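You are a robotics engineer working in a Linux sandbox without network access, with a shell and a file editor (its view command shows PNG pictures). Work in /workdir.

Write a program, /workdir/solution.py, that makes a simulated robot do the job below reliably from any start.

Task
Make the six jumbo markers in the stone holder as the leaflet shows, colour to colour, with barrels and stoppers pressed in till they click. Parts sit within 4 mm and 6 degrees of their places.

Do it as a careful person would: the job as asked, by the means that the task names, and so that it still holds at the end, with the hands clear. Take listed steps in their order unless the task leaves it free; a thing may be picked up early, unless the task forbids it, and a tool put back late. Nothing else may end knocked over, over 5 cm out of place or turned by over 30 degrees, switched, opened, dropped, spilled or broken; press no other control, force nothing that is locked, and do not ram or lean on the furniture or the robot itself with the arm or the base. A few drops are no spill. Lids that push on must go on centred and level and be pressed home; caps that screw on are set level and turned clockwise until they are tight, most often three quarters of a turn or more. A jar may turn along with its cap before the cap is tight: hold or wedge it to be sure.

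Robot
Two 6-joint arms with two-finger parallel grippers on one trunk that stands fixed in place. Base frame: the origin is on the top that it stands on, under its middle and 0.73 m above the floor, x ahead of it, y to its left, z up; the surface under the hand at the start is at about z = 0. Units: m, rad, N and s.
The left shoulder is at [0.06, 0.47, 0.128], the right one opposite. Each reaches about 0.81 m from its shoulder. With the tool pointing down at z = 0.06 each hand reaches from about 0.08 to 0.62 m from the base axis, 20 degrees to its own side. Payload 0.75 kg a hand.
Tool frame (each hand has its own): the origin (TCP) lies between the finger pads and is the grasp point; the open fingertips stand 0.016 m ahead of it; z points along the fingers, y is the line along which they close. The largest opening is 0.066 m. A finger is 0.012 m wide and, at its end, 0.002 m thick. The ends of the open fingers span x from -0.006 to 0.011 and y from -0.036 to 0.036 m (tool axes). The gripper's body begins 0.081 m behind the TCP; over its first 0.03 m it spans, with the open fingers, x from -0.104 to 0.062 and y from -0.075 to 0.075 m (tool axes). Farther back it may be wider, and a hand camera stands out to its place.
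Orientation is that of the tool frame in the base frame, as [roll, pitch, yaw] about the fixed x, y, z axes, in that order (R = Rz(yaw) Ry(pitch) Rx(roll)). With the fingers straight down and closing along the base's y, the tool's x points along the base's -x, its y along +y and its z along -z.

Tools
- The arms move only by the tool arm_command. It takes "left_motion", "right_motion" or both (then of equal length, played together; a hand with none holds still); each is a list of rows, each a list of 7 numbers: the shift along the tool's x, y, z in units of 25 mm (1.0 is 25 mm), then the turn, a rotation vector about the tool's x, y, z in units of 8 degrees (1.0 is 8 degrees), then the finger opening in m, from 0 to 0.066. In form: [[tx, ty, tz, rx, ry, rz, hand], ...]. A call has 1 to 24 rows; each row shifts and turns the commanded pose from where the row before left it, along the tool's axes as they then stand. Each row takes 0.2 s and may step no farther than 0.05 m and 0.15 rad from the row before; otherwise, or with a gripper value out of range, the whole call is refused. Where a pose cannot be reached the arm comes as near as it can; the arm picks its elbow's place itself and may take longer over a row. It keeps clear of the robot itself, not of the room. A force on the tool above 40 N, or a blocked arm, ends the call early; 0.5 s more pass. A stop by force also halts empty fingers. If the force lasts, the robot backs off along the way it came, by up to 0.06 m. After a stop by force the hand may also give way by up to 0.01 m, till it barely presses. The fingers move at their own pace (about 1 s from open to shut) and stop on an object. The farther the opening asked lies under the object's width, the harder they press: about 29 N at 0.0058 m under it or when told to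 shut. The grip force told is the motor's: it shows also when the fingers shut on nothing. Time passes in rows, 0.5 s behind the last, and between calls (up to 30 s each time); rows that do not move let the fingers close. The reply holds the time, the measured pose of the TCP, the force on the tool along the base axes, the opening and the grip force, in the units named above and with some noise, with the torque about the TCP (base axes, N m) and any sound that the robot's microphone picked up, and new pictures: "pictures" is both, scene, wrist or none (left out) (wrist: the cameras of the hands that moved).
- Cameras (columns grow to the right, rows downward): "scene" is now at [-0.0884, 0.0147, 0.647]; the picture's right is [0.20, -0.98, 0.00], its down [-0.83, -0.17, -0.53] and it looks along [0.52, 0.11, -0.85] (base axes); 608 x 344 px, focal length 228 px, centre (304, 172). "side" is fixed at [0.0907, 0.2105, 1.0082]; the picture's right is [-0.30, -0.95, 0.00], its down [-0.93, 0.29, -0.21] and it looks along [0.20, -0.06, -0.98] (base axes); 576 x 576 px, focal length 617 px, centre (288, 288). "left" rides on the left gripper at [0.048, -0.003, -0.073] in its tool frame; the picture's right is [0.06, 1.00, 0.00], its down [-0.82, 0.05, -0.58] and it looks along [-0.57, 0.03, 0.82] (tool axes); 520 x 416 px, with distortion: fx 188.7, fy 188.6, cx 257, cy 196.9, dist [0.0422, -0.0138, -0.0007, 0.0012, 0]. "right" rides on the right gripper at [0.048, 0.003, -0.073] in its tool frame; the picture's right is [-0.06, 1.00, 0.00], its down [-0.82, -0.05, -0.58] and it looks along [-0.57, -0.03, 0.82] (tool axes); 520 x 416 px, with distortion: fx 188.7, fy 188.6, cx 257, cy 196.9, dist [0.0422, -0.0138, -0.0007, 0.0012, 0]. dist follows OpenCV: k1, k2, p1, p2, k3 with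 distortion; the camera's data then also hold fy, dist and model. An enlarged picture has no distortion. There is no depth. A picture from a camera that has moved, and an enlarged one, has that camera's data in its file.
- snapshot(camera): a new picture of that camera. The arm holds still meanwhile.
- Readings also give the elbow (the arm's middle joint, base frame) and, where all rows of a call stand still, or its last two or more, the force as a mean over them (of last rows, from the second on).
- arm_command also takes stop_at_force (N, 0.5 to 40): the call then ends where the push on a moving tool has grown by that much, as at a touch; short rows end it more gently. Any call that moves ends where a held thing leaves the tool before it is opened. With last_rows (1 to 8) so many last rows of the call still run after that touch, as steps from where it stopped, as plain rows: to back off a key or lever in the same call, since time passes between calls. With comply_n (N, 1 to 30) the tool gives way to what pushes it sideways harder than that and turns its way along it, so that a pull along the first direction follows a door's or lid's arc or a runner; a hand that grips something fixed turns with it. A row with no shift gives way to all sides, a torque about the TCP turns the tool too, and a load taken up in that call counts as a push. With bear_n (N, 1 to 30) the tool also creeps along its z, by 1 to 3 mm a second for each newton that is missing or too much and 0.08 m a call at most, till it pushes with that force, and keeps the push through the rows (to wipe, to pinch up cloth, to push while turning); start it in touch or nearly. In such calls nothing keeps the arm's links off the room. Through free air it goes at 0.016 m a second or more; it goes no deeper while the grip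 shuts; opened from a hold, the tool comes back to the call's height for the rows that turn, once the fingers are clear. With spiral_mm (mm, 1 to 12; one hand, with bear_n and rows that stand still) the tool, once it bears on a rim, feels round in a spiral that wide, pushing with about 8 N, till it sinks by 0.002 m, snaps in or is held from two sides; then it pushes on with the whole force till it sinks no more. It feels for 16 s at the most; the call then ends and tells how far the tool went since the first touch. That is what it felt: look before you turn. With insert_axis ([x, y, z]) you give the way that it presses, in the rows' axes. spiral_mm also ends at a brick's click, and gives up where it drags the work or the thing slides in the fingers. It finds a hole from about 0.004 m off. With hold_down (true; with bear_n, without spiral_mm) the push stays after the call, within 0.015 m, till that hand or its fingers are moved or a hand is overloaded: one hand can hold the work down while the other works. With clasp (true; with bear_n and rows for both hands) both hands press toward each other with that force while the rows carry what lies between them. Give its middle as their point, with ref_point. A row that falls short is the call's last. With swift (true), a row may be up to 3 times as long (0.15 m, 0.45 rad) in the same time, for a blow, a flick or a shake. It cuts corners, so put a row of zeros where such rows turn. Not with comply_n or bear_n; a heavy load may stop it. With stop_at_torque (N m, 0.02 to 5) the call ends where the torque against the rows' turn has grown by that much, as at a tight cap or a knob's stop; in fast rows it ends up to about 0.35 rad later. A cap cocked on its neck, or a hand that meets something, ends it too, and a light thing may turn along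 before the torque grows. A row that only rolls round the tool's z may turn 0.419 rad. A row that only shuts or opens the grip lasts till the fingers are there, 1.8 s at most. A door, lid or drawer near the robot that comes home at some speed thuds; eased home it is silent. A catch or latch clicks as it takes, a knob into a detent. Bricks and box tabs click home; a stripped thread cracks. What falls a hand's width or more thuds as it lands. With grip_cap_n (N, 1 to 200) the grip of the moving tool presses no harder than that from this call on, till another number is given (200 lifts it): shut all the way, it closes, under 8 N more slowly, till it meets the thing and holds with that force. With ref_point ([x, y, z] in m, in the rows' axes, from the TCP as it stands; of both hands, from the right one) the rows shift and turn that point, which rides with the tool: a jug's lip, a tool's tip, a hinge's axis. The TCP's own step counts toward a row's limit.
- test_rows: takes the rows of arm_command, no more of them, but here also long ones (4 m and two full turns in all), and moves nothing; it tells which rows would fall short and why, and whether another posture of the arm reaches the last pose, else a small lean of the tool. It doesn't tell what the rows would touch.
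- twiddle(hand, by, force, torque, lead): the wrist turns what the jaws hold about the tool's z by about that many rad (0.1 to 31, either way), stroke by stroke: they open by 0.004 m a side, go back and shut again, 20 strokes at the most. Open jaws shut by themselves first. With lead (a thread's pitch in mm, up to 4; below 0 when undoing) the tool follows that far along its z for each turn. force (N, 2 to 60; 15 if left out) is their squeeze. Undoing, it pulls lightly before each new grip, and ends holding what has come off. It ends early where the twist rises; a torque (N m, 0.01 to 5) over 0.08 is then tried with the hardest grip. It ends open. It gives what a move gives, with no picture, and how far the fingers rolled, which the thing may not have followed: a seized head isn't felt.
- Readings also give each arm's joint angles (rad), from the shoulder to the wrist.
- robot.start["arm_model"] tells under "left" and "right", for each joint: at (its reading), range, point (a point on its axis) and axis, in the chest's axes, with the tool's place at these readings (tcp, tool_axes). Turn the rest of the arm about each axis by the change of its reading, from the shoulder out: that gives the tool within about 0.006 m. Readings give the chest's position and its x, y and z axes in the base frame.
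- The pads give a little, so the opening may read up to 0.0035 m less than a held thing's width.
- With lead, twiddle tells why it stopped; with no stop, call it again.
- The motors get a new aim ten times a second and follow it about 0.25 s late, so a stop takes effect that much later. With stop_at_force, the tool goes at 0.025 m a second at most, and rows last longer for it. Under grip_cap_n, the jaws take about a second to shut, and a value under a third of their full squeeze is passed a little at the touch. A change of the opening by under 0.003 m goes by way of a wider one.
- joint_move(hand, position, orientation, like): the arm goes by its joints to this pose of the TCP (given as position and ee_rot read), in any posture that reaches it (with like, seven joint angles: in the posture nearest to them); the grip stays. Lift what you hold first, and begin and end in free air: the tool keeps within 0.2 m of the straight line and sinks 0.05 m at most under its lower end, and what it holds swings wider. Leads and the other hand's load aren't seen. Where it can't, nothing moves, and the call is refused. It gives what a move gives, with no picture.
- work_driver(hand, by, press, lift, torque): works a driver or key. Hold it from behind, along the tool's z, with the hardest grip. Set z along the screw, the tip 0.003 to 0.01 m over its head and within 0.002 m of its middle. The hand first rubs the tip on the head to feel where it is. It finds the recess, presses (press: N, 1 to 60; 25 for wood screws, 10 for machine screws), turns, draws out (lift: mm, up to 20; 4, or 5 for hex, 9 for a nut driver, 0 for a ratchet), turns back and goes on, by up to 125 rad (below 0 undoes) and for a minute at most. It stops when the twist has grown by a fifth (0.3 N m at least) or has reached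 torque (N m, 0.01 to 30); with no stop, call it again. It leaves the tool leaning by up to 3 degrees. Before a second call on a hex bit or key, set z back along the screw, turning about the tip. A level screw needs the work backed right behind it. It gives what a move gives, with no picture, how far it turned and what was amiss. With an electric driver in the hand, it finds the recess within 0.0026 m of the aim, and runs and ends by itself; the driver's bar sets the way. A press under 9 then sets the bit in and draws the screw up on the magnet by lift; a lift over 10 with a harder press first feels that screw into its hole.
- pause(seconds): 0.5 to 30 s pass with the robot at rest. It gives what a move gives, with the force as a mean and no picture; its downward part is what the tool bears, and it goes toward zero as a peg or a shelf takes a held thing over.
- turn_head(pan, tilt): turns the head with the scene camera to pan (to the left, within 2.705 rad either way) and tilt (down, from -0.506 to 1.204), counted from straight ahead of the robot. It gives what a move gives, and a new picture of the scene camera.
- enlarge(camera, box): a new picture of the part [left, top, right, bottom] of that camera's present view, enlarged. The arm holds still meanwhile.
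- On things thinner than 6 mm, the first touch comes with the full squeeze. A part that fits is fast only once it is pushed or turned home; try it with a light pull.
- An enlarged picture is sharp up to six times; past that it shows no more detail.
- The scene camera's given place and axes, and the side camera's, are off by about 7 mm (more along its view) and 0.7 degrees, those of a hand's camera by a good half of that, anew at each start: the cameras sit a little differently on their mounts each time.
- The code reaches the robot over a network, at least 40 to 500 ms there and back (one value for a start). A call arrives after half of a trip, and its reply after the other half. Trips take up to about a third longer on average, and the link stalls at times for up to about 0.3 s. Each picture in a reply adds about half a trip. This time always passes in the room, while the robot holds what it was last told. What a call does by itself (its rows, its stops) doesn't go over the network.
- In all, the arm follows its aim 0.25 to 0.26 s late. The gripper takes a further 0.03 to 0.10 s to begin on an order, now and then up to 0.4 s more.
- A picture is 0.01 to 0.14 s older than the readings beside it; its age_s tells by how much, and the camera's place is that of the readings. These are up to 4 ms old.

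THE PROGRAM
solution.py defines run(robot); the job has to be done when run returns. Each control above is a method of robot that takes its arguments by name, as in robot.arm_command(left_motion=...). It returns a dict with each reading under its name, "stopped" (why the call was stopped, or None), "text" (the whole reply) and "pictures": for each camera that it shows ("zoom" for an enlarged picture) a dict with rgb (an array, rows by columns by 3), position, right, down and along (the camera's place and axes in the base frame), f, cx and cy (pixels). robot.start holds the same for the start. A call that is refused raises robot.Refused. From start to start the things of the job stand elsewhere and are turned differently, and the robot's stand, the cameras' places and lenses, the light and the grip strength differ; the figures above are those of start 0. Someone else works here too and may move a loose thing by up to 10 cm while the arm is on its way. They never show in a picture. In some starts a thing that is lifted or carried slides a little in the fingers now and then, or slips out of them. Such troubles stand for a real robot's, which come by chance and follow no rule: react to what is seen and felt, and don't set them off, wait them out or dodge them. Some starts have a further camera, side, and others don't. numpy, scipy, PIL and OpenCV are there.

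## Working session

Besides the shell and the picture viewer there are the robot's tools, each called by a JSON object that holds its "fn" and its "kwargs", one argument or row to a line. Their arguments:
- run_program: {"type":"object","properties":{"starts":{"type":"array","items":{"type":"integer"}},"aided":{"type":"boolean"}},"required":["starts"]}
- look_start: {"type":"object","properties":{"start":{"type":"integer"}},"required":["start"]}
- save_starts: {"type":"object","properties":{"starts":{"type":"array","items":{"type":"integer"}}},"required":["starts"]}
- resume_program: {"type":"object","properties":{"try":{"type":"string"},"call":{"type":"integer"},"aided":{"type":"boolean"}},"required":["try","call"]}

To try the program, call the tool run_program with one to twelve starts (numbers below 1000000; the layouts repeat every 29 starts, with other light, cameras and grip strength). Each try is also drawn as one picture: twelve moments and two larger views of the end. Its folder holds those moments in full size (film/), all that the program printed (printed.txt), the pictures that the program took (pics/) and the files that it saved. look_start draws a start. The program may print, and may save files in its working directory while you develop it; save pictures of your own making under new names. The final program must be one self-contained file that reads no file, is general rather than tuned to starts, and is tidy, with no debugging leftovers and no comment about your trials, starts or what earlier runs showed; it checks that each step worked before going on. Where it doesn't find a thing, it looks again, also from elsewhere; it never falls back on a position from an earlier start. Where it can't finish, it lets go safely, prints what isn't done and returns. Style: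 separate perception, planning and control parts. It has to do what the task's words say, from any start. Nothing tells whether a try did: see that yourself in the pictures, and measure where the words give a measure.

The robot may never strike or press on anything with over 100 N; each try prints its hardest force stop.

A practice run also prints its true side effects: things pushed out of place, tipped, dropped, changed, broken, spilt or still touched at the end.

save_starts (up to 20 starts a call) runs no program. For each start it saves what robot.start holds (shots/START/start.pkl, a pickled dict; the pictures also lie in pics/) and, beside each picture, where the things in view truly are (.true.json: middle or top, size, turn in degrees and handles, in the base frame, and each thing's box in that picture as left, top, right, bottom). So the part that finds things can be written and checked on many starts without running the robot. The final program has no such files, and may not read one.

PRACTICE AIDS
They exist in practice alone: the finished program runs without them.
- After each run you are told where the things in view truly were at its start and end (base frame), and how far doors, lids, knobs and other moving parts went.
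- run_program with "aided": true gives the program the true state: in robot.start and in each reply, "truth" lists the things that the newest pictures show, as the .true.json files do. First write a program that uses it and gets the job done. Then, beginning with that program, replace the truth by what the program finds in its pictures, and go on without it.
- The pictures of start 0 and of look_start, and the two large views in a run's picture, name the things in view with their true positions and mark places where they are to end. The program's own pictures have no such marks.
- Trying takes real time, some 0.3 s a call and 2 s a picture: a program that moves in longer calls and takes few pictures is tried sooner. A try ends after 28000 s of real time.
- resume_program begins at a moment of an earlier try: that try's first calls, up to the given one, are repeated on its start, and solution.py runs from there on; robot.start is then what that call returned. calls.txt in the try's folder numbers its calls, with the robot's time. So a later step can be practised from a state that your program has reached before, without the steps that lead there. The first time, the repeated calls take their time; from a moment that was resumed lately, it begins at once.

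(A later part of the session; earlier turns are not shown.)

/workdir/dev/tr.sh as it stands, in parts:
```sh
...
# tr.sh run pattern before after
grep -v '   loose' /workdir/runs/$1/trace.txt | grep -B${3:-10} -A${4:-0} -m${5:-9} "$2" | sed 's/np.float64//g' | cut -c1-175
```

{"fn": "run_program", "kwargs": {
  "starts": [3001,3003,3012,3013,3014,3015,3016,3017,3018,3019,3020,3021]
}}

```text
start 3001: the program ran to its end; ended at 1699 s after 1070 calls; force stops 0; side effects: none; picture: runs/030_start3001/film.png
truly, at the start (base frame, m): stone marker holder middle [0.168, 0.178, 0.02], turned 144.0 degrees; red ink core middle [0.316, -0.162, 0.047], turned -89.0 degrees; orange ink core middle [0.364, -0.161, 0.047], turned -89.0 degrees; yellow ink core middle [0.314, -0.066, 0.047], turned -89.0 degrees; green ink core middle [0.363, -0.113, 0.047], turned -89.0 degrees; blue ink core middle [0.315, -0.114, 0.047], turned -89.0 degrees; purple ink core middle [0.362, -0.065, 0.047], turned -89.0 degrees; red marker barrel middle [0.348, 0.384, 0.071], turned -107.0 degrees; red end stopper middle [0.44, -0.109, 0.011], turned -57.0 degrees; orange marker barrel middle [0.316, 0.444, 0.071], turned -107.0 degrees; orange end stopper middle [0.354, -0.246, 0.01], turned -1.0 degrees; yellow marker barrel middle [0.334, 0.338, 0.071], turned -107.0 degrees; yellow end stopper middle [0.429, 0.1, 0.011], turned 43.0 degrees; green marker barrel middle [0.288, 0.352, 0.071], turned -107.0 degrees; green end stopper middle [0.194, 0.021, 0.011], turned -26.0 degrees; blue marker barrel middle [0.362, 0.43, 0.071], turned -107.0 degrees
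truly, at the end (base frame, m): stone marker holder middle [0.168, 0.178, 0.02], turned 144.0 degrees; red ink core middle [0.253, 0.116, 0.087], turned -101.0 degrees; orange ink core middle [0.22, 0.141, 0.087], turned -106.0 degrees; yellow ink core middle [0.184, 0.165, 0.087], turned -86.0 degrees; green ink core middle [0.15, 0.189, 0.087], turned -86.0 degrees; blue ink core middle [0.116, 0.215, 0.087], turned -97.0 degrees; purple ink core middle [0.083, 0.239, 0.087], turned -136.0 degrees; red marker barrel middle [0.253, 0.116, 0.075], turned -146.0 degrees; red end stopper middle [0.253, 0.116, 0.142], turned 8.0 degrees; orange marker barrel middle [0.219, 0.141, 0.075], turned -144.0 degrees; orange end stopper middle [0.219, 0.141, 0.142], turned -95.0 degrees; yellow marker barrel middle [0.185, 0.165, 0.075], turned -156.0 degrees; yellow end stopper middle [0.185, 0.165, 0.142], turned 43.0 degrees; green marker barrel middle [0.151, 0.19, 0.075], turned -169.0 degrees; green end stopper middle [0.15, 0.189, 0.142], turned -13.0 degrees; blue marker barrel middle [0.117, 0.215, 0.075], turned -180.0 degrees
there is no way to take the blue stopper where it seems to be; looking again
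there is no way to take the blue stopper where it seems to be; looking again
there is no way to take the blue stopper where it seems to be; looking again
there is no way to take the blue stopper where it seems to be; looking again
there is no way to take the blue stopper where it seems to be; looking again
there is no way to take the blue stopper where it seems to be; looking again
there is no way to take the blue stopper where it seems to be; looking again
there is no way to take the blue stopper where it seems to be; looking again
there is no way to take the blue stopper where it seems to be; looking again
there is no way to take the blue stopper where it seems to be; looking again
there is no way to take the blue stopper where it seems to be; looking again
there is no way to take the blue stopper where it seems to be; looking again
there is no way to take the blue stopper where it seems to be; looking again
there is no way to take the blue stopper where it seems to be; looking again
there is no way to take the blue stopper where it seems to be; looking again
there is no way to take the blue stopper where it seems to be; looking again
there is no way to take the blue stopper where it seems to be; looking again
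there is no way to take the blue stopper where it seems to be; looking again
there is no way to take the blue stopper where it seems to be; looking again
there is no way to take the blue stopper where it seems to be; looking again
there is no way to take the blue stopper where it seems to be; looking again
there is no way to take the blue stopper where it seems to be; looking again
there is no way to take the blue stopper where it seems to be; looking again
Not fitted: blue stopper

start 3003: the program ran to its end; ended at 842 s after 861 calls; force stops 0; side effects: none; picture: runs/030_start3003/film.png
truly, at the start (base frame, m): stone marker holder middle [0.219, 0.117, 0.02], turned -12.0 degrees; red ink core middle [0.347, -0.153, 0.047], turned -90.0 degrees; orange ink core middle [0.395, -0.153, 0.047], turned -90.0 degrees; yellow ink core middle [0.347, -0.057, 0.047], turned -90.0 degrees; green ink core middle [0.395, -0.105, 0.047], turned -90.0 degrees; blue ink core middle [0.347, -0.105, 0.047], turned -90.0 degrees; purple ink core middle [0.395, -0.057, 0.047], turned -90.0 degrees; red marker barrel middle [0.333, 0.433, 0.071], turned -64.0 degrees; red end stopper middle [0.48, -0.104, 0.011], turned -137.0 degrees; orange marker barrel middle [0.269, 0.455, 0.071], turned -64.0 degrees; orange end stopper middle [0.266, -0.206, 0.011], turned 37.0 degrees; yellow marker barrel middle [0.354, 0.39, 0.071], turned -64.0 degrees; yellow end stopper middle [0.157, 0.016, 0.011], turned 163.0 degrees; green marker barrel middle [0.312, 0.369, 0.071], turned -64.0 degrees; green end stopper middle [0.305, -0.007, 0.011], turned 149.0 degrees; blue marker barrel middle [0.312, 0.476, 0.071], turned -64.0 degrees
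truly, at the end (base frame, m): stone marker holder middle [0.219, 0.117, 0.02], turned -12.0 degrees; red ink core middle [0.116, 0.139, 0.087], turned -90.0 degrees; orange ink core middle [0.158, 0.13, 0.087], turned -25.0 degrees; yellow ink core middle [0.2, 0.122, 0.087], turned -92.0 degrees; green ink core middle [0.241, 0.113, 0.087], turned -73.0 degrees; blue ink core middle [0.28, 0.103, 0.087], turned -73.0 degrees; purple ink core middle [0.322, 0.094, 0.087], turned -94.0 degrees; red marker barrel middle [0.116, 0.139, 0.075], turned -174.0 degrees; red end stopper middle [0.117, 0.14, 0.142], turned -63.0 degrees; orange marker barrel middle [0.157, 0.131, 0.075], turned 155.0 degrees; orange end stopper middle [0.158, 0.131, 0.142], turned 11.0 degrees; yellow marker barrel middle [0.199, 0.121, 0.075], turned 137.0 degrees; yellow end stopper middle [0.199, 0.121, 0.142], turned -170.0 degrees; green marker barrel middle [0.24, 0.113, 0.075], turned -167.0 degrees; green end stopper middle [0.24, 0.113, 0.142], turned -175.0 degrees; blue marker barrel middle [0.281, 0.104, 0.075], turned -100.0 degrees
All six markers are made.

start 3012: the program ran to its end; ended at 1286 s after 1060 calls; force stops 0; side effects: none; picture: runs/030_start3012/film.png
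truly, at the start (base frame, m): stone marker holder middle [0.295, 0.176, 0.02], turned -73.0 degrees; red ink core middle [0.333, -0.201, 0.047], turned -89.0 degrees; orange ink core middle [0.381, -0.2, 0.047], turned -89.0 degrees; yellow ink core middle [0.331, -0.105, 0.047], turned -89.0 degrees; green ink core middle [0.38, -0.152, 0.047], turned -89.0 degrees; blue ink core middle [0.332, -0.153, 0.047], turned -89.0 degrees; purple ink core middle [0.379, -0.104, 0.047], turned -89.0 degrees; red marker barrel middle [0.322, 0.409, 0.071], turned -98.0 degrees; red end stopper middle [0.449, -0.085, 0.011], turned 120.0 degrees; orange marker barrel middle [0.282, 0.463, 0.071], turned -98.0 degrees; orange end stopper middle [0.318, 0.005, 0.011], turned -90.0 degrees; yellow marker barrel middle [0.316, 0.361, 0.071], turned -98.0 degrees; yellow end stopper middle [0.205, -0.046, 0.011], turned -113.0 degrees; green marker barrel middle [0.268, 0.368, 0.071], turned -98.0 degrees; green end stopper middle [0.449, -0.212, 0.009], turned -98.0 degrees; blue marker barrel middle [0.329, 0.456, 0.071], turned -98.0 degrees
truly, at the end (base frame, m): stone marker holder middle [0.295, 0.176, 0.02], turned -73.0 degrees; red ink core middle [0.265, 0.276, 0.087], turned -68.0 degrees; orange ink core middle [0.276, 0.235, 0.087], turned -51.0 degrees; yellow ink core middle [0.288, 0.195, 0.087], turned -73.0 degrees; green ink core middle [0.301, 0.156, 0.087], turned -163.0 degrees; blue ink core middle [0.313, 0.114, 0.087], turned -31.0 degrees; purple ink core middle [0.325, 0.075, 0.087], turned -57.0 degrees; red marker barrel middle [0.265, 0.276, 0.075], turned -127.0 degrees; red end stopper middle [0.265, 0.276, 0.142], turned 144.0 degrees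; orange marker barrel middle [0.277, 0.236, 0.075], turned -28.0 degrees; orange end stopper middle [0.277, 0.236, 0.142], turned -170.0 degrees; yellow marker barrel middle [0.289, 0.196, 0.075], turned -12.0 degrees; yellow end stopper middle [0.289, 0.196, 0.142], turned -89.0 degrees; green marker barrel middle [0.301, 0.156, 0.075], turned -41.0 degrees; green end stopper middle [0.301, 0.156, 0.142], turned -136.0 degrees; blue marker barrel middle [0.314, 0.115, 0.075], turned -27.0 degrees
All six markers are made.

start 3013: the program ran to its end; ended at 1114 s after 932 calls; force stops 0; side effects: none; picture: runs/030_start3013/film.png
truly, at the start (base frame, m): stone marker holder middle [0.173, 0.182, 0.02], turned 148.0 degrees; red ink core middle [0.348, -0.122, 0.047], turned -84.0 degrees; orange ink core middle [0.395, -0.118, 0.047], turned -84.0 degrees; yellow ink core middle [0.338, -0.027, 0.047], turned -84.0 degrees; green ink core middle [0.391, -0.07, 0.047], turned -84.0 degrees; blue ink core middle [0.343, -0.074, 0.047], turned -84.0 degrees; purple ink core middle [0.386, -0.022, 0.047], turned -84.0 degrees; red marker barrel middle [0.406, 0.329, 0.071], turned -85.0 degrees; red end stopper middle [0.414, 0.045, 0.011], turned -43.0 degrees; orange marker barrel middle [0.354, 0.373, 0.071], turned -85.0 degrees; orange end stopper middle [0.367, 0.121, 0.011], turned 104.0 degrees; yellow marker barrel middle [0.411, 0.282, 0.071], turned -85.0 degrees; yellow end stopper middle [0.46, -0.163, 0.011], turned -51.0 degrees; green marker barrel middle [0.363, 0.277, 0.071], turned -85.0 degrees; green end stopper middle [0.18, 0.046, 0.011], turned 77.0 degrees; blue marker barrel middle [0.402, 0.377, 0.071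], turned -85.0 degrees
truly, at the end (base frame, m): stone marker holder middle [0.173, 0.182, 0.02], turned 148.0 degrees; red ink core middle [0.262, 0.125, 0.087], turned -61.0 degrees; orange ink core middle [0.227, 0.148, 0.087], turned -97.0 degrees; yellow ink core middle [0.19, 0.17, 0.087], turned -94.0 degrees; green ink core middle [0.154, 0.192, 0.087], turned -84.0 degrees; blue ink core middle [0.119, 0.214, 0.087], turned -108.0 degrees; purple ink core middle [0.082, 0.237, 0.087], turned -100.0 degrees; red marker barrel middle [0.262, 0.126, 0.075], turned -142.0 degrees; red end stopper middle [0.262, 0.126, 0.142], turned -38.0 degrees; orange marker barrel middle [0.227, 0.148, 0.075], turned -120.0 degrees; orange end stopper middle [0.227, 0.148, 0.142], turned 124.0 degrees; yellow marker barrel middle [0.191, 0.171, 0.075], turned -130.0 degrees; yellow end stopper middle [0.191, 0.171, 0.142], turned -75.0 degrees; green marker barrel middle [0.155, 0.192, 0.075], turned -90.0 degrees; green end stopper middle [0.155, 0.192, 0.142], turned 103.0 degrees; blue marker barrel middle [0.119, 0.214, 0.075], turned -138.0 degrees
All six markers are made.

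start 3014: the program ran to its end; ended at 942 s after 956 calls; force stops 0; side effects: none; picture: runs/030_start3014/film.png
truly, at the start (base frame, m): stone marker holder middle [0.136, 0.221, 0.02], turned -157.0 degrees; red ink core middle [0.346, -0.164, 0.047], turned -93.0 degrees; orange ink core middle [0.394, -0.167, 0.047], turned -93.0 degrees; yellow ink core middle [0.35, -0.068, 0.047], turned -93.0 degrees; green ink core middle [0.396, -0.119, 0.047], turned -93.0 degrees; blue ink core middle [0.348, -0.116, 0.047], turned -93.0 degrees; purple ink core middle [0.398, -0.071, 0.047], turned -93.0 degrees; red marker barrel middle [0.332, 0.41, 0.071], turned -119.0 degrees; red end stopper middle [0.354, -0.002, 0.011], turned -31.0 degrees; orange marker barrel middle [0.313, 0.475, 0.071], turned -119.0 degrees; orange end stopper middle [0.407, 0.218, 0.011], turned -55.0 degrees; yellow marker barrel middle [0.308, 0.368, 0.071], turned -119.0 degrees; yellow end stopper middle [0.275, 0.073, 0.011], turned -66.0 degrees; green marker barrel middle [0.266, 0.392, 0.071], turned -119.0 degrees; green end stopper middle [0.196, -0.145, 0.011], turned -93.0 degrees; blue marker barrel middle [0.355, 0.452, 0.071], turned -119.0 degrees
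truly, at the end (base frame, m): stone marker holder middle [0.136, 0.22, 0.02], turned -157.0 degrees; red ink core middle [0.232, 0.261, 0.087], turned -46.0 degrees; orange ink core middle [0.195, 0.244, 0.087], turned -76.0 degrees; yellow ink core middle [0.155, 0.229, 0.087], turned -101.0 degrees; blue ink core middle [0.079, 0.196, 0.087], turned -119.0 degrees; purple ink core middle [0.038, 0.18, 0.087], turned -105.0 degrees; red marker barrel middle [0.233, 0.261, 0.075], turned -139.0 degrees; red end stopper middle [0.233, 0.261, 0.142], turned -38.0 degrees; orange marker barrel middle [0.194, 0.245, 0.075], turned -109.0 degrees; orange end stopper middle [0.194, 0.245, 0.142], turned -66.0 degrees; yellow marker barrel middle [0.155, 0.229, 0.075], turned -109.0 degrees; yellow end stopper middle [0.155, 0.229, 0.142], turned -81.0 degrees; green marker barrel middle [0.117, 0.212, 0.075], turned -133.0 degrees; green end stopper middle [0.117, 0.212, 0.142], turned -109.0 degrees; blue marker barrel middle [0.078, 0.196, 0.075], turned -144.0 degrees; blue end stopper middle [0.079, 0.196, 0.142], turned 67.0 degrees
All six markers are made.

start 3015: the program ran to its end; ended at 925 s after 873 calls; force stops 0; side effects: none; picture: runs/030_start3015/film.png
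truly, at the start (base frame, m): stone marker holder middle [0.183, 0.022, 0.02], turned -86.0 degrees; red ink core middle [0.316, -0.303, 0.047], turned -87.0 degrees; orange ink core middle [0.364, -0.301, 0.047], turned -87.0 degrees; yellow ink core middle [0.311, -0.207, 0.047], turned -87.0 degrees; green ink core middle [0.361, -0.253, 0.047], turned -87.0 degrees; blue ink core middle [0.313, -0.255, 0.047], turned -87.0 degrees; purple ink core middle [0.359, -0.205, 0.047], turned -87.0 degrees; red marker barrel middle [0.228, 0.256, 0.071], turned -117.0 degrees; red end stopper middle [0.463, -0.333, 0.011], turned 45.0 degrees; orange marker barrel middle [0.207, 0.321, 0.071], turned -117.0 degrees; orange end stopper middle [0.43, 0.056, 0.011], turned -85.0 degrees; yellow marker barrel middle [0.206, 0.213, 0.071], turned -117.0 degrees; yellow end stopper middle [0.366, -0.129, 0.011], turned -19.0 degrees; green marker barrel middle [0.163, 0.235, 0.071], turned -117.0 degrees; green end stopper middle [0.181, -0.245, 0.011], turned -44.0 degrees; blue marker barrel middle [0.25, 0.299, 0.071], turned -117.0 degrees
truly, at the end (base frame, m): stone marker holder middle [0.183, 0.022, 0.02], turned -86.0 degrees; red ink core middle [0.176, 0.125, 0.087], turned 7.0 degrees; orange ink core middle [0.178, 0.084, 0.087], turned -87.0 degrees; yellow ink core middle [0.181, 0.043, 0.087], turned -22.0 degrees; green ink core middle [0.185, 0.0, 0.087], turned -74.0 degrees; blue ink core middle [0.187, -0.041, 0.087], turned -22.0 degrees; purple ink core middle [0.19, -0.083, 0.087], turned -24.0 degrees; red marker barrel middle [0.176, 0.126, 0.075], turned -156.0 degrees; red end stopper middle [0.177, 0.125, 0.142], turned 151.0 degrees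; orange marker barrel middle [0.179, 0.085, 0.075], turned -14.0 degrees; orange end stopper middle [0.179, 0.085, 0.142], turned -108.0 degrees; yellow marker barrel middle [0.181, 0.043, 0.075], turned 180.0 degrees; yellow end stopper middle [0.182, 0.043, 0.142], turned -30.0 degrees; green marker barrel middle [0.184, 0.001, 0.075], turned -132.0 degrees; green end stopper middle [0.184, 0.002, 0.142], turned 27.0 degrees; blue marker barrel middle [0.187, -0.042, 0.075], turned -179.0 degrees
All six markers are made.

start 3016: the program ran to its end; ended at 1043 s after 958 calls; force stops 0; side effects: none; picture: runs/030_start3016/film.png
truly, at the start (base frame, m): stone marker holder middle [0.286, 0.15, 0.02], turned -90.0 degrees; red ink core middle [0.362, -0.176, 0.047], turned -90.0 degrees; orange ink core middle [0.41, -0.176, 0.047], turned -90.0 degrees; yellow ink core middle [0.362, -0.08, 0.047], turned -90.0 degrees; green ink core middle [0.41, -0.128, 0.047], turned -90.0 degrees; blue ink core middle [0.362, -0.128, 0.047], turned -90.0 degrees; purple ink core middle [0.41, -0.08, 0.047], turned -90.0 degrees; red marker barrel middle [0.353, 0.429, 0.071], turned -70.0 degrees; red end stopper middle [0.277, -0.04, 0.011], turned -147.0 degrees; orange marker barrel middle [0.292, 0.458, 0.071], turned -70.0 degrees; orange end stopper middle [0.178, 0.013, 0.011], turned -59.0 degrees; yellow marker barrel middle [0.369, 0.383, 0.071], turned -70.0 degrees; yellow end stopper middle [0.218, 0.039, 0.011], turned -107.0 degrees; green marker barrel middle [0.324, 0.367, 0.071], turned -70.0 degrees; green end stopper middle [0.358, 0.07, 0.011], turned -52.0 degrees; blue marker barrel middle [0.337, 0.474, 0.071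], turned -70.0 degrees
truly, at the end (base frame, m): stone marker holder middle [0.286, 0.15, 0.02], turned -90.0 degrees; red ink core middle [0.285, 0.254, 0.087], turned -62.0 degrees; orange ink core middle [0.287, 0.212, 0.087], turned -39.0 degrees; yellow ink core middle [0.286, 0.171, 0.087], turned -69.0 degrees; green ink core middle [0.286, 0.129, 0.087], turned -127.0 degrees; blue ink core middle [0.285, 0.086, 0.087], turned -108.0 degrees; purple ink core middle [0.286, 0.045, 0.087], turned -102.0 degrees; red marker barrel middle [0.286, 0.255, 0.075], turned -131.0 degrees; red end stopper middle [0.286, 0.255, 0.142], turned -118.0 degrees; orange marker barrel middle [0.286, 0.213, 0.075], turned -24.0 degrees; orange end stopper middle [0.286, 0.213, 0.142], turned -50.0 degrees; yellow marker barrel middle [0.286, 0.171, 0.075], turned -37.0 degrees; yellow end stopper middle [0.286, 0.171, 0.142], turned -157.0 degrees; green marker barrel middle [0.286, 0.129, 0.075], turned -85.0 degrees; green end stopper middle [0.286, 0.129, 0.142], turned -4.0 degrees; blue marker barrel middle [0.286, 0.087, 0.075], turned -138.0 degrees
All six markers are made.

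start 3017: the program ran to its end; ended at 781 s after 838 calls; force stops 0; side effects: none; picture: runs/030_start3017/film.png
truly, at the start (base frame, m): stone marker holder middle [0.313, 0.058, 0.02], turned -84.0 degrees; red ink core middle [0.347, -0.253, 0.047], turned -90.0 degrees; orange ink core middle [0.395, -0.253, 0.047], turned -90.0 degrees; yellow ink core middle [0.347, -0.157, 0.047], turned -90.0 degrees; green ink core middle [0.395, -0.205, 0.047], turned -90.0 degrees; blue ink core middle [0.347, -0.205, 0.047], turned -90.0 degrees; purple ink core middle [0.395, -0.157, 0.047], turned -90.0 degrees; red marker barrel middle [0.282, 0.298, 0.071], turned -93.0 degrees; red end stopper middle [0.211, -0.174, 0.011], turned 16.0 degrees; orange marker barrel middle [0.237, 0.349, 0.071], turned -93.0 degrees; orange end stopper middle [0.219, 0.095, 0.011], turned -173.0 degrees; yellow marker barrel middle [0.279, 0.25, 0.071], turned -93.0 degrees; yellow end stopper middle [0.402, -0.101, 0.011], turned -89.0 degrees; green marker barrel middle [0.231, 0.253, 0.071], turned -93.0 degrees; green end stopper middle [0.333, -0.299, 0.011], turned -158.0 degrees; blue marker barrel middle [0.285, 0.346, 0.071], turned -93.0 degrees
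truly, at the end (base frame, m): stone marker holder middle [0.313, 0.058, 0.02], turned -84.0 degrees; red ink core middle [0.302, 0.162, 0.087], turned -108.0 degrees; orange ink core middle [0.307, 0.12, 0.087], turned -104.0 degrees; yellow ink core middle [0.311, 0.078, 0.087], turned -31.0 degrees; green ink core middle [0.316, 0.037, 0.087], turned -109.0 degrees; blue ink core middle [0.32, -0.005, 0.087], turned -26.0 degrees; purple ink core middle [0.325, -0.046, 0.087], turned -58.0 degrees; red marker barrel middle [0.302, 0.162, 0.075], turned -130.0 degrees; red end stopper middle [0.302, 0.162, 0.142], turned 87.0 degrees; orange marker barrel middle [0.306, 0.12, 0.075], turned -116.0 degrees; orange end stopper middle [0.307, 0.12, 0.142], turned 174.0 degrees; yellow marker barrel middle [0.311, 0.079, 0.075], turned -126.0 degrees; yellow end stopper middle [0.311, 0.078, 0.142], turned -106.0 degrees; green marker barrel middle [0.316, 0.037, 0.075], turned -79.0 degrees; green end stopper middle [0.316, 0.038, 0.142], turned -177.0 degrees; blue marker barrel middle [0.32, -0.005, 0.075], turned -128.0 degrees
All six markers are made.

start 3018: the program ran to its end; ended at 1149 s after 1015 calls; force stops 0; side effects: none; picture: runs/030_start3018/film.png
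truly, at the start (base frame, m): stone marker holder middle [0.206, 0.063, 0.02], turned -77.0 degrees; red ink core middle [0.313, -0.298, 0.047], turned -91.0 degrees; orange ink core middle [0.361, -0.299, 0.047], turned -91.0 degrees; yellow ink core middle [0.314, -0.202, 0.047], turned -91.0 degrees; green ink core middle [0.362, -0.251, 0.047], turned -91.0 degrees; blue ink core middle [0.314, -0.25, 0.047], turned -91.0 degrees; purple ink core middle [0.362, -0.203, 0.047], turned -91.0 degrees; red marker barrel middle [0.249, 0.336, 0.071], turned -119.0 degrees; red end stopper middle [0.385, -0.044, 0.011], turned -111.0 degrees; orange marker barrel middle [0.23, 0.401, 0.071], turned -119.0 degrees; orange end stopper middle [0.331, -0.166, 0.011], turned -106.0 degrees; yellow marker barrel middle [0.225, 0.294, 0.071], turned -119.0 degrees; yellow end stopper middle [0.346, -0.022, 0.011], turned 18.0 degrees; green marker barrel middle [0.183, 0.317, 0.071], turned -119.0 degrees; green end stopper middle [0.478, -0.307, 0.011], turned 165.0 degrees; blue marker barrel middle [0.272, 0.378, 0.071], turned -119.0 degrees
truly, at the end (base frame, m): stone marker holder middle [0.207, 0.063, 0.02], turned -77.0 degrees; red ink core middle [0.183, 0.166, 0.087], turned -76.0 degrees; orange ink core middle [0.193, 0.125, 0.087], turned -84.0 degrees; yellow ink core middle [0.202, 0.082, 0.087], turned -19.0 degrees; green ink core middle [0.211, 0.043, 0.087], turned -76.0 degrees; blue ink core middle [0.22, 0.002, 0.087], turned -41.0 degrees; purple ink core middle [0.23, -0.039, 0.087], turned -43.0 degrees; red marker barrel middle [0.183, 0.166, 0.075], turned -158.0 degrees; red end stopper middle [0.184, 0.166, 0.142], turned -110.0 degrees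; orange marker barrel middle [0.192, 0.125, 0.075], turned 171.0 degrees; orange end stopper middle [0.192, 0.124, 0.142], turned 56.0 degrees; yellow marker barrel middle [0.202, 0.083, 0.075], turned -17.0 degrees; yellow end stopper middle [0.202, 0.082, 0.142], turned 20.0 degrees; green marker barrel middle [0.212, 0.043, 0.075], turned 172.0 degrees; green end stopper middle [0.212, 0.044, 0.142], turned -105.0 degrees; blue marker barrel middle [0.221, 0.002, 0.075], turned 171.0 degrees
All six markers are made.

start 3019: the program ran to its end; ended at 1209 s after 899 calls; force stops 0; side effects: none; picture: runs/030_start3019/film.png
truly, at the start (base frame, m): stone marker holder middle [0.23, 0.14, 0.02], turned 168.0 degrees; red ink core middle [0.27, -0.228, 0.047], turned -85.0 degrees; orange ink core middle [0.318, -0.224, 0.047], turned -85.0 degrees; yellow ink core middle [0.263, -0.132, 0.047], turned -85.0 degrees; green ink core middle [0.314, -0.176, 0.047], turned -85.0 degrees; blue ink core middle [0.266, -0.18, 0.047], turned -85.0 degrees; purple ink core middle [0.31, -0.128, 0.047], turned -85.0 degrees; red marker barrel middle [0.285, 0.355, 0.071], turned -56.0 degrees; red end stopper middle [0.342, -0.088, 0.011], turned -66.0 degrees; orange marker barrel middle [0.219, 0.368, 0.071], turned -56.0 degrees; orange end stopper middle [0.442, -0.192, 0.011], turned -147.0 degrees; yellow marker barrel middle [0.312, 0.315, 0.071], turned -56.0 degrees; yellow end stopper middle [0.368, 0.005, 0.011], turned 110.0 degrees; green marker barrel middle [0.272, 0.288, 0.071], turned -56.0 degrees; green end stopper middle [0.216, -0.03, 0.011], turned 18.0 degrees; blue marker barrel middle [0.259, 0.395, 0.071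], turned -56.0 degrees
truly, at the end (base frame, m): stone marker holder middle [0.23, 0.14, 0.02], turned 168.0 degrees; red ink core middle [0.334, 0.117, 0.087], turned -40.0 degrees; orange ink core middle [0.292, 0.128, 0.087], turned -113.0 degrees; yellow ink core middle [0.25, 0.136, 0.087], turned -67.0 degrees; green ink core middle [0.21, 0.143, 0.087], turned -121.0 degrees; blue ink core middle [0.168, 0.153, 0.087], turned -86.0 degrees; purple ink core middle [0.126, 0.16, 0.087], turned -84.0 degrees; red marker barrel middle [0.333, 0.118, 0.075], turned -55.0 degrees; red end stopper middle [0.333, 0.117, 0.142], turned -37.0 degrees; orange marker barrel middle [0.292, 0.127, 0.075], turned -85.0 degrees; orange end stopper middle [0.292, 0.127, 0.142], turned -31.0 degrees; yellow marker barrel middle [0.251, 0.135, 0.075], turned -55.0 degrees; yellow end stopper middle [0.251, 0.135, 0.142], turned 121.0 degrees; green marker barrel middle [0.21, 0.143, 0.075], turned -69.0 degrees; green end stopper middle [0.21, 0.143, 0.142], turned 46.0 degrees; blue marker barrel middle [0.168, 0.152, 0.075], turned -93.0 degrees
All six markers are made.

start 3020: the program ran to its end; ended at 981 s after 875 calls; force stops 0; side effects: none; picture: runs/030_start3020/film.png
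truly, at the start (base frame, m): stone marker holder middle [0.206, 0.028, 0.02], turned -28.0 degrees; red ink core middle [0.36, -0.309, 0.047], turned -90.0 degrees; orange ink core middle [0.408, -0.31, 0.047], turned -90.0 degrees; yellow ink core middle [0.36, -0.213, 0.047], turned -90.0 degrees; green ink core middle [0.408, -0.262, 0.047], turned -90.0 degrees; blue ink core middle [0.36, -0.261, 0.047], turned -90.0 degrees; purple ink core middle [0.408, -0.214, 0.047], turned -90.0 degrees; red marker barrel middle [0.37, 0.239, 0.071], turned -121.0 degrees; red end stopper middle [0.459, -0.295, 0.011], turned 90.0 degrees; orange marker barrel middle [0.353, 0.305, 0.071], turned -121.0 degrees; orange end stopper middle [0.375, -0.125, 0.011], turned -41.0 degrees; yellow marker barrel middle [0.346, 0.198, 0.071], turned -121.0 degrees; yellow end stopper middle [0.475, -0.247, 0.011], turned 48.0 degrees; green marker barrel middle [0.305, 0.222, 0.071], turned -121.0 degrees; green end stopper middle [0.389, -0.045, 0.011], turned -1.0 degrees; blue marker barrel middle [0.395, 0.28, 0.071], turned -121.0 degrees
truly, at the end (base frame, m): stone marker holder middle [0.206, 0.028, 0.02], turned -28.0 degrees; red ink core middle [0.112, 0.077, 0.087], turned -49.0 degrees; orange ink core middle [0.151, 0.059, 0.087], turned -61.0 degrees; yellow ink core middle [0.186, 0.038, 0.087], turned -48.0 degrees; green ink core middle [0.223, 0.018, 0.087], turned -92.0 degrees; blue ink core middle [0.261, 0.0, 0.087], turned -88.0 degrees; purple ink core middle [0.299, -0.021, 0.087], turned -113.0 degrees; red marker barrel middle [0.113, 0.077, 0.075], turned -171.0 degrees; red end stopper middle [0.113, 0.077, 0.142], turned -161.0 degrees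; orange marker barrel middle [0.15, 0.058, 0.075], turned 135.0 degrees; orange end stopper middle [0.15, 0.058, 0.142], turned -27.0 degrees; yellow marker barrel middle [0.187, 0.038, 0.075], turned 122.0 degrees; yellow end stopper middle [0.187, 0.038, 0.142], turned 130.0 degrees; green marker barrel middle [0.224, 0.018, 0.075], turned 118.0 degrees; green end stopper middle [0.224, 0.018, 0.142], turned 2.0 degrees; blue marker barrel middle [0.262, -0.001, 0.075], turned -142.0 degrees
All six markers are made.

start 3021: the program ran to its end; ended at 1125 s after 928 calls; force stops 0; side effects: none; picture: runs/030_start3021/film.png
truly, at the start (base frame, m): stone marker holder middle [0.184, 0.129, 0.02], turned -44.0 degrees; red ink core middle [0.347, -0.153, 0.047], turned -90.0 degrees; orange ink core middle [0.395, -0.153, 0.047], turned -90.0 degrees; yellow ink core middle [0.347, -0.057, 0.047], turned -90.0 degrees; green ink core middle [0.395, -0.105, 0.047], turned -90.0 degrees; blue ink core middle [0.347, -0.105, 0.047], turned -90.0 degrees; purple ink core middle [0.395, -0.057, 0.047], turned -90.0 degrees; red marker barrel middle [0.364, 0.372, 0.071], turned -126.0 degrees; red end stopper middle [0.421, 0.032, 0.011], turned 36.0 degrees; orange marker barrel middle [0.353, 0.44, 0.071], turned -126.0 degrees; orange end stopper middle [0.372, 0.041, 0.011], turned 75.0 degrees; yellow marker barrel middle [0.335, 0.334, 0.071], turned -126.0 degrees; yellow end stopper middle [0.466, -0.167, 0.011], turned -137.0 degrees; green marker barrel middle [0.296, 0.362, 0.071], turned -126.0 degrees; green end stopper middle [0.309, -0.212, 0.011], turned -177.0 degrees; blue marker barrel middle [0.392, 0.411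, 0.071], turned -126.0 degrees
truly, at the end (base frame, m): stone marker holder middle [0.184, 0.129, 0.02], turned -44.0 degrees; red ink core middle [0.11, 0.202, 0.087], turned -6.0 degrees; orange ink core middle [0.139, 0.172, 0.087], turned -94.0 degrees; yellow ink core middle [0.169, 0.144, 0.087], turned -115.0 degrees; green ink core middle [0.198, 0.114, 0.087], turned -96.0 degrees; blue ink core middle [0.23, 0.085, 0.087], turned -76.0 degrees; purple ink core middle [0.26, 0.056, 0.087], turned -115.0 degrees; red marker barrel middle [0.109, 0.202, 0.075], turned -155.0 degrees; red end stopper middle [0.109, 0.202, 0.142], turned 13.0 degrees; orange marker barrel middle [0.139, 0.173, 0.075], turned 93.0 degrees; orange end stopper middle [0.139, 0.173, 0.142], turned 83.0 degrees; yellow marker barrel middle [0.169, 0.143, 0.075], turned 80.0 degrees; yellow end stopper middle [0.168, 0.143, 0.142], turned -54.0 degrees; green marker barrel middle [0.199, 0.114, 0.075], turned 81.0 degrees; green end stopper middle [0.199, 0.115, 0.142], turned 165.0 degrees; blue marker barrel middle [0.229, 0.085, 0.075], turned 66.0 degrees
the right arm stopped: out of reach; looking again
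All six markers are made.
```

```bash
cd /workdir; export OMP_NUM_THREADS=1 OPENBLAS_NUM_THREADS=1; python3 dev/summ.py $(ls runs | grep ^030) | cut -c1-200 | head -60; grep -n "NOWAY\|found blue stopper" runs/030_start3001/trace.txt | sed 's/np.float64//g' | cut -c1-150 | head -20
```

```text
030_start3001
   barr re:s d31 f9 z140.6 | or:s d31 f10 z141.0 | ye:s d31 f8 z140.8 | gr:s d31 f13 z140.6 | bl:s d31 f13 z140.6 | pu:s d31 f11 z140.6
   ink re: d33 f2 z140.6 | or: d38 f2 z140.7 | ye: d35 f1 z140.9 | gr: d35 f1 z140.1 | bl: d37 f0 z140.3 | pu: d34 f1 z140.6
   stop re:s d8 f5 z152.7 | or:s d9 f5 z153.5 | ye:s d10 f5 z152.9 | gr:s d9 f7 z151.7 | pu:s d10 f2 z152.4
    #763 NOWAY blue stopper [ 0.51 -0.11  0.01] [ 0.84 -0.54  0.01]; #763 SEEK blue stopper [ 0.5  -0.11  0.01]; #773 NOWAY blue stopper [ 0.51 -0.11  0.01] [ 0.85 -0.53  0.01]; #773 SEEK blue stopper
030_start3003
   barr re:s d31 f14 z140.6 | or:s d30 f9 z140.9 | ye:s d30 f11 z140.8 | gr:s d30 f12 z140.6 | bl:s d30 f11 z140.9 | pu:s d30 f11 z140.6
   ink re: d38 f1 z140.4 | or: d36 f0 z140.9 | ye: d34 f1 z141.0 | gr: d37 f0 z140.5 | bl: d37 f2 z141.0 | pu: d37 f0 z140.7
   stop re:s d8 f6 z152.4 | or:s d9 f7 z152.6 | ye:s d10 f6 z153.2 r1 | gr:s d10 f5 z152.5 r1 | bl:s d8 f3 z152.8 | pu:s d9 f4 z152.4
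    
030_start3012
   barr re:s d31 f10 z140.6 | or:s d31 f8 z140.7 | ye:s d31 f15 z140.7 | gr:s d31 f13 z140.7 | bl:s d29 f8 z140.7 | pu:s d32 f13 z140.4
   ink re: d36 f1 z140.6 | or: d33 f1 z140.6 | ye: d33 f0 z140.7 | gr: d36 f1 z140.3 | bl: d34 f2 z140.5 | pu: d35 f0 z140.4
   stop re:s d9 f5 z152.7 r1 | or:s d9 f5 z152.6 | ye:s d9 f3 z152.8 | gr: d8 f27 z153.1 r1 | gr:s d8 f4 z152.3 | bl:sPs d8 f4 z152.0 r1 | pu:s d10 f6 z152.0 r1
    #336 relay red ink; #429 relay orange ink; #828 relay green stopper
030_start3013
   barr re:s d31 f9 z140.5 | or:s d31 f13 z140.9 | ye:s d31 f14 z140.9 | gr:s d31 f13 z140.4 | bl:s d31 f11 z140.6 | pu:s d31 f14 z140.5
   ink re: d34 f1 z140.7 | or: d33 f1 z140.7 | ye: d37 f1 z141.0 | gr: d35 f1 z139.9 | bl: d38 f1 z140.4 | pu: d34 f0 z140.1
   stop re:s d9 f5 z152.3 | or:s d9 f7 z153.1 | ye:s d8 f4 z151.7 r1 | gr:s d9 f6 z151.8 r1 | bl:s d9 f6 z152.0 r2 | pu:s d8 f3 z152.1
    #779 relay blue stopper; #871 relay purple stopper
030_start3014
   barr re:s d31 f12 z140.5 | or:s d31 f18 z140.7 | ye:s d31 f13 z140.7 | gr:s d31 f7 z140.6 | bl:s d31 f16 z140.6 | pu:s d31 f15 z140.5
   ink re: d34 f2 z140.2 | or: d38 f1 z140.4 | ye: d37 f0 z140.0 | gr: d35 f1 z140.3 | bl: d33 f2 z140.4 | pu: d37 f0 z140.2
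   stop re:s d8 f5 z151.9 | or:s d9 f9 z152.0 r1 | ye:s d8 f6 z151.8 | gr:s d9 f6 z151.9 | bl:s d9 f4 z152.1 r1 | pu:s d9 f12 z151.9 r1
    #325 relay red ink; #416 relay orange ink
030_start3015
   barr re:s d31 f12 z140.5 | or:s d32 f13 z140.7 | ye:s d30 f10 z140.9 | gr:s d31 f14 z140.6 | bl:s d31 f12 z140.4 | pu:s d32 f12 z140.5 r1
   ink re: d33 f0 z140.9 | or: d36 f1 z140.8 | ye: d34 f0 z140.9 | gr: d37 f0 z140.3 | bl: d34 f1 z140.4 | pu: d36 f1 z140.5
   stop re:sPsPs d9 f10 z152.3 r1 | or:s d10 f6 z152.3 | ye:s d9 f4 z152.6 r1 | gr:s d9 f5 z152.0 | bl:s d9 f7 z152.0 r1 | pu:s d9 f6 z152.6 r1
    
030_start3016
   barr re:s d31 f11 z140.6 | or:s d31 f15 z140.7 | ye:s d31 f10 z140.7 | gr:s d31 f9 z140.7 | bl:s d31 f8 z140.5 | pu:s d31 f14 z140.7
   ink re: d37 f0 z140.4 | or: d33 f0 z140.4 | ye: d34 f2 z140.5 | gr: d36 f1 z140.3 | bl: d36 f0 z140.3 | pu: d37 f0 z140.3
   stop re:s d9 f6 z152.1 | or:s d9 f2 z152.2 | ye:s d9 f4 z152.1 | gr:s d8 f2 z152.2 | bl:s d9 f5 z152.3 | pu:s d9 f2 z152.1
    #327 relay red ink; #420 relay orange ink; #705 relay red stopper
030_start3017
   barr re:s d30 f8 z140.7 | or:s d30 f9 z140.8 | ye:s d31 f12 z140.8 | gr:s d31 f14 z140.6 | bl:s d29 f8 z140.7 | pu:s d31 f9 z140.9
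   ink re: d36 f0 z140.6 | or: d34 f1 z141.0 r1 | ye: d33 f0 z140.7 | gr: d34 f0 z140.2 | bl: d33 f0 z140.8 | pu: d37 f1 z140.9
   stop re:s d8 f2 z152.5 | or:s d9 f3 z152.8 | ye:s d9 f4 z152.4 | gr:s d9 f7 z151.9 | bl:s d9 f4 z152.5 r1 | pu:s d9 f6 z152.7
    
030_start3018
   barr re:s d32 f13 z140.3 | or:s d31 f10 z140.5 | ye:s d30 f9 z140.6 | gr:s d31 f14 z140.4 r1 | bl:s d31 f14 z140.3 | pu:s d30 f14 z140.4 r1
   ink re: d38 f2 z140.3 r1 | or: d34 f0 z140.6 | ye: d35 f0 z140.4 | gr: d36 f0 z139.5 | bl: d34 f0 z140.0 | pu: d38 f1 z140.2
   stop re: d8 f27 z152.4 | re: d8 f26 z152.5 r1 | re:s d8 f7 z151.8 | or:s d9 f4 z152.3 r1 | ye:s d9 f7 z152.5 | gr:s d9 f7 z151.4 r1 | bl:s d9 f4 z152.0 | pu:s d8 f2 z151.9
    #776 REPLAN put feeler 0.0
030_start3019
   barr re:s d31 f11 z140.8 r1 | or:s d30 f10 z141.0 | ye:s d31 f12 z140.8 | gr:s d31 f10 z140.6 | bl:s d30 f11 z140.8 | pu:s d29 f9 z140.9
   ink re: d35 f6 z140.6 r1 | or: d34 f4 z140.8 r2 | ye: d38 f0 z140.8 | gr: d38 f1 z140.4 | bl: d34 f1 z140.5 | pu: d36 f1 z140.8
   stop re:s d8 f5 z152.6 | or:s d8 f4 z152.7 r1 | ye:s d9 f4 z152.7 | gr:s d9 f6 z151.9 | bl:s d9 f4 z152.3 r1 | pu:s d9 f5 z152.8
    #355 REPLAN put feeler 0.0
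030_start3020
   barr re:s d30 f8 z140.5 | or:s d31 f12 z140.8 | ye:s d31 f12 z140.9 | gr:s d31 f13 z140.5 | bl:s d31 f11 z140.6 | pu:s d32 f13 z140.6
   ink re: d34 f0 z140.5 | or: d37 f0 z140.6 | ye: d36 f0 z140.4 | gr: d37 f1 z140.1 | bl: d37 f1 z140.2 | pu: d38 f0 z140.1
   stop re:s d8 f2 z152.1 | or:s d8 f5 z152.4 r2 | ye:s d9 f6 z151.9 | gr:s d9 f14 z151.9 | bl:s d9 f4 z151.8 r1 | pu:s d8 f3 z151.9 r1
    
030_start3021
   barr re:s d32 f12 z140.6 | or:s d31 f13 z140.9 | ye:s d29 f9 z140.9 | gr:s d32 f14 z140.6 | bl:s d31 f15 z140.7 | pu:s d31 f14 z140.7
   ink or: d37 f0 z140.9 | ye: d34 f2 z141.2 | gr: d38 f0 z140.3 | bl: d34 f1 z140.7 | pu: d33 f2 z140.6
   stop re:s d9 f3 z152.8 | or:s d10 f4 z152.8 | ye:sPsPsP d9 f10 z152.8 | ye:s d9 f4 z153.0 r1 | gr:s d8 f3 z152.2 | bl:s d10 f8 z153.1 | pu:s d8 f3 z152.3
    #357 TROUBLE the right arm stopped: out of reach 
51:  found blue stopper 0.84 [0.84, 0.84, 0.75, 0.64, 0.63, 0.32]
639:  found blue stopper 0.87 [0.87, 0.87, 0.69, 0.63, 0.61, 0.36]
1257:  found blue stopper 0.87 [0.87, 0.87, 0.6, 0.6, 0.6, 0.36]
1618:  found blue stopper 0.97 [0.97, 0.97, 0.53, 0.45, 0.44, 0.19]
1630:  found blue stopper 0.89 [0.89, 0.89, 0.59, 0.47, 0.45, 0.02]
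1649:  found blue stopper 0.97 [0.97, 0.97, 0.97, 0.97, 0.89, 0.75, 0.75, 0.67]
1655:NOWAY blue stopper [ 0.51 -0.11  0.01] [ 0.84 -0.54  0.01]
1676:  found blue stopper 0.91 [0.91, 0.91, 0.57, 0.56, 0.52, 0.28]
1677:NOWAY blue stopper [ 0.51 -0.11  0.01] [ 0.85 -0.53  0.01]
1698:  found blue stopper 0.93 [0.93, 0.93, 0.6, 0.57, 0.56, 0.33]
1699:NOWAY blue stopper [ 0.51 -0.11  0.01] [ 0.85 -0.53  0.01]
1720:  found blue stopper 0.93 [0.93, 0.93, 0.93, 0.53, 0.46, 0.34]
1721:NOWAY blue stopper [ 0.51 -0.11  0.01] [ 0.85 -0.53  0.01]
1742:  found blue stopper 0.91 [0.91, 0.91, 0.91, 0.67, 0.62, 0.55]
1743:NOWAY blue stopper [ 0.51 -0.11  0.01] [ 0.85 -0.53  0.01]
1764:  found blue stopper 0.91 [0.91, 0.91, 0.91, 0.63, 0.54, 0.44]
1765:NOWAY blue stopper [ 0.51 -0.11  0.01] [ 0.85 -0.53  0.01]
1786:  found blue stopper 0.93 [0.93, 0.91, 0.91, 0.6, 0.54, 0.5]
1787:NOWAY blue stopper [ 0.51 -0.11  0.01] [ 0.85 -0.53  0.01]
1808:  found blue stopper 0.91 [0.91, 0.91, 0.6, 0.54, 0.47, 0.37]
```

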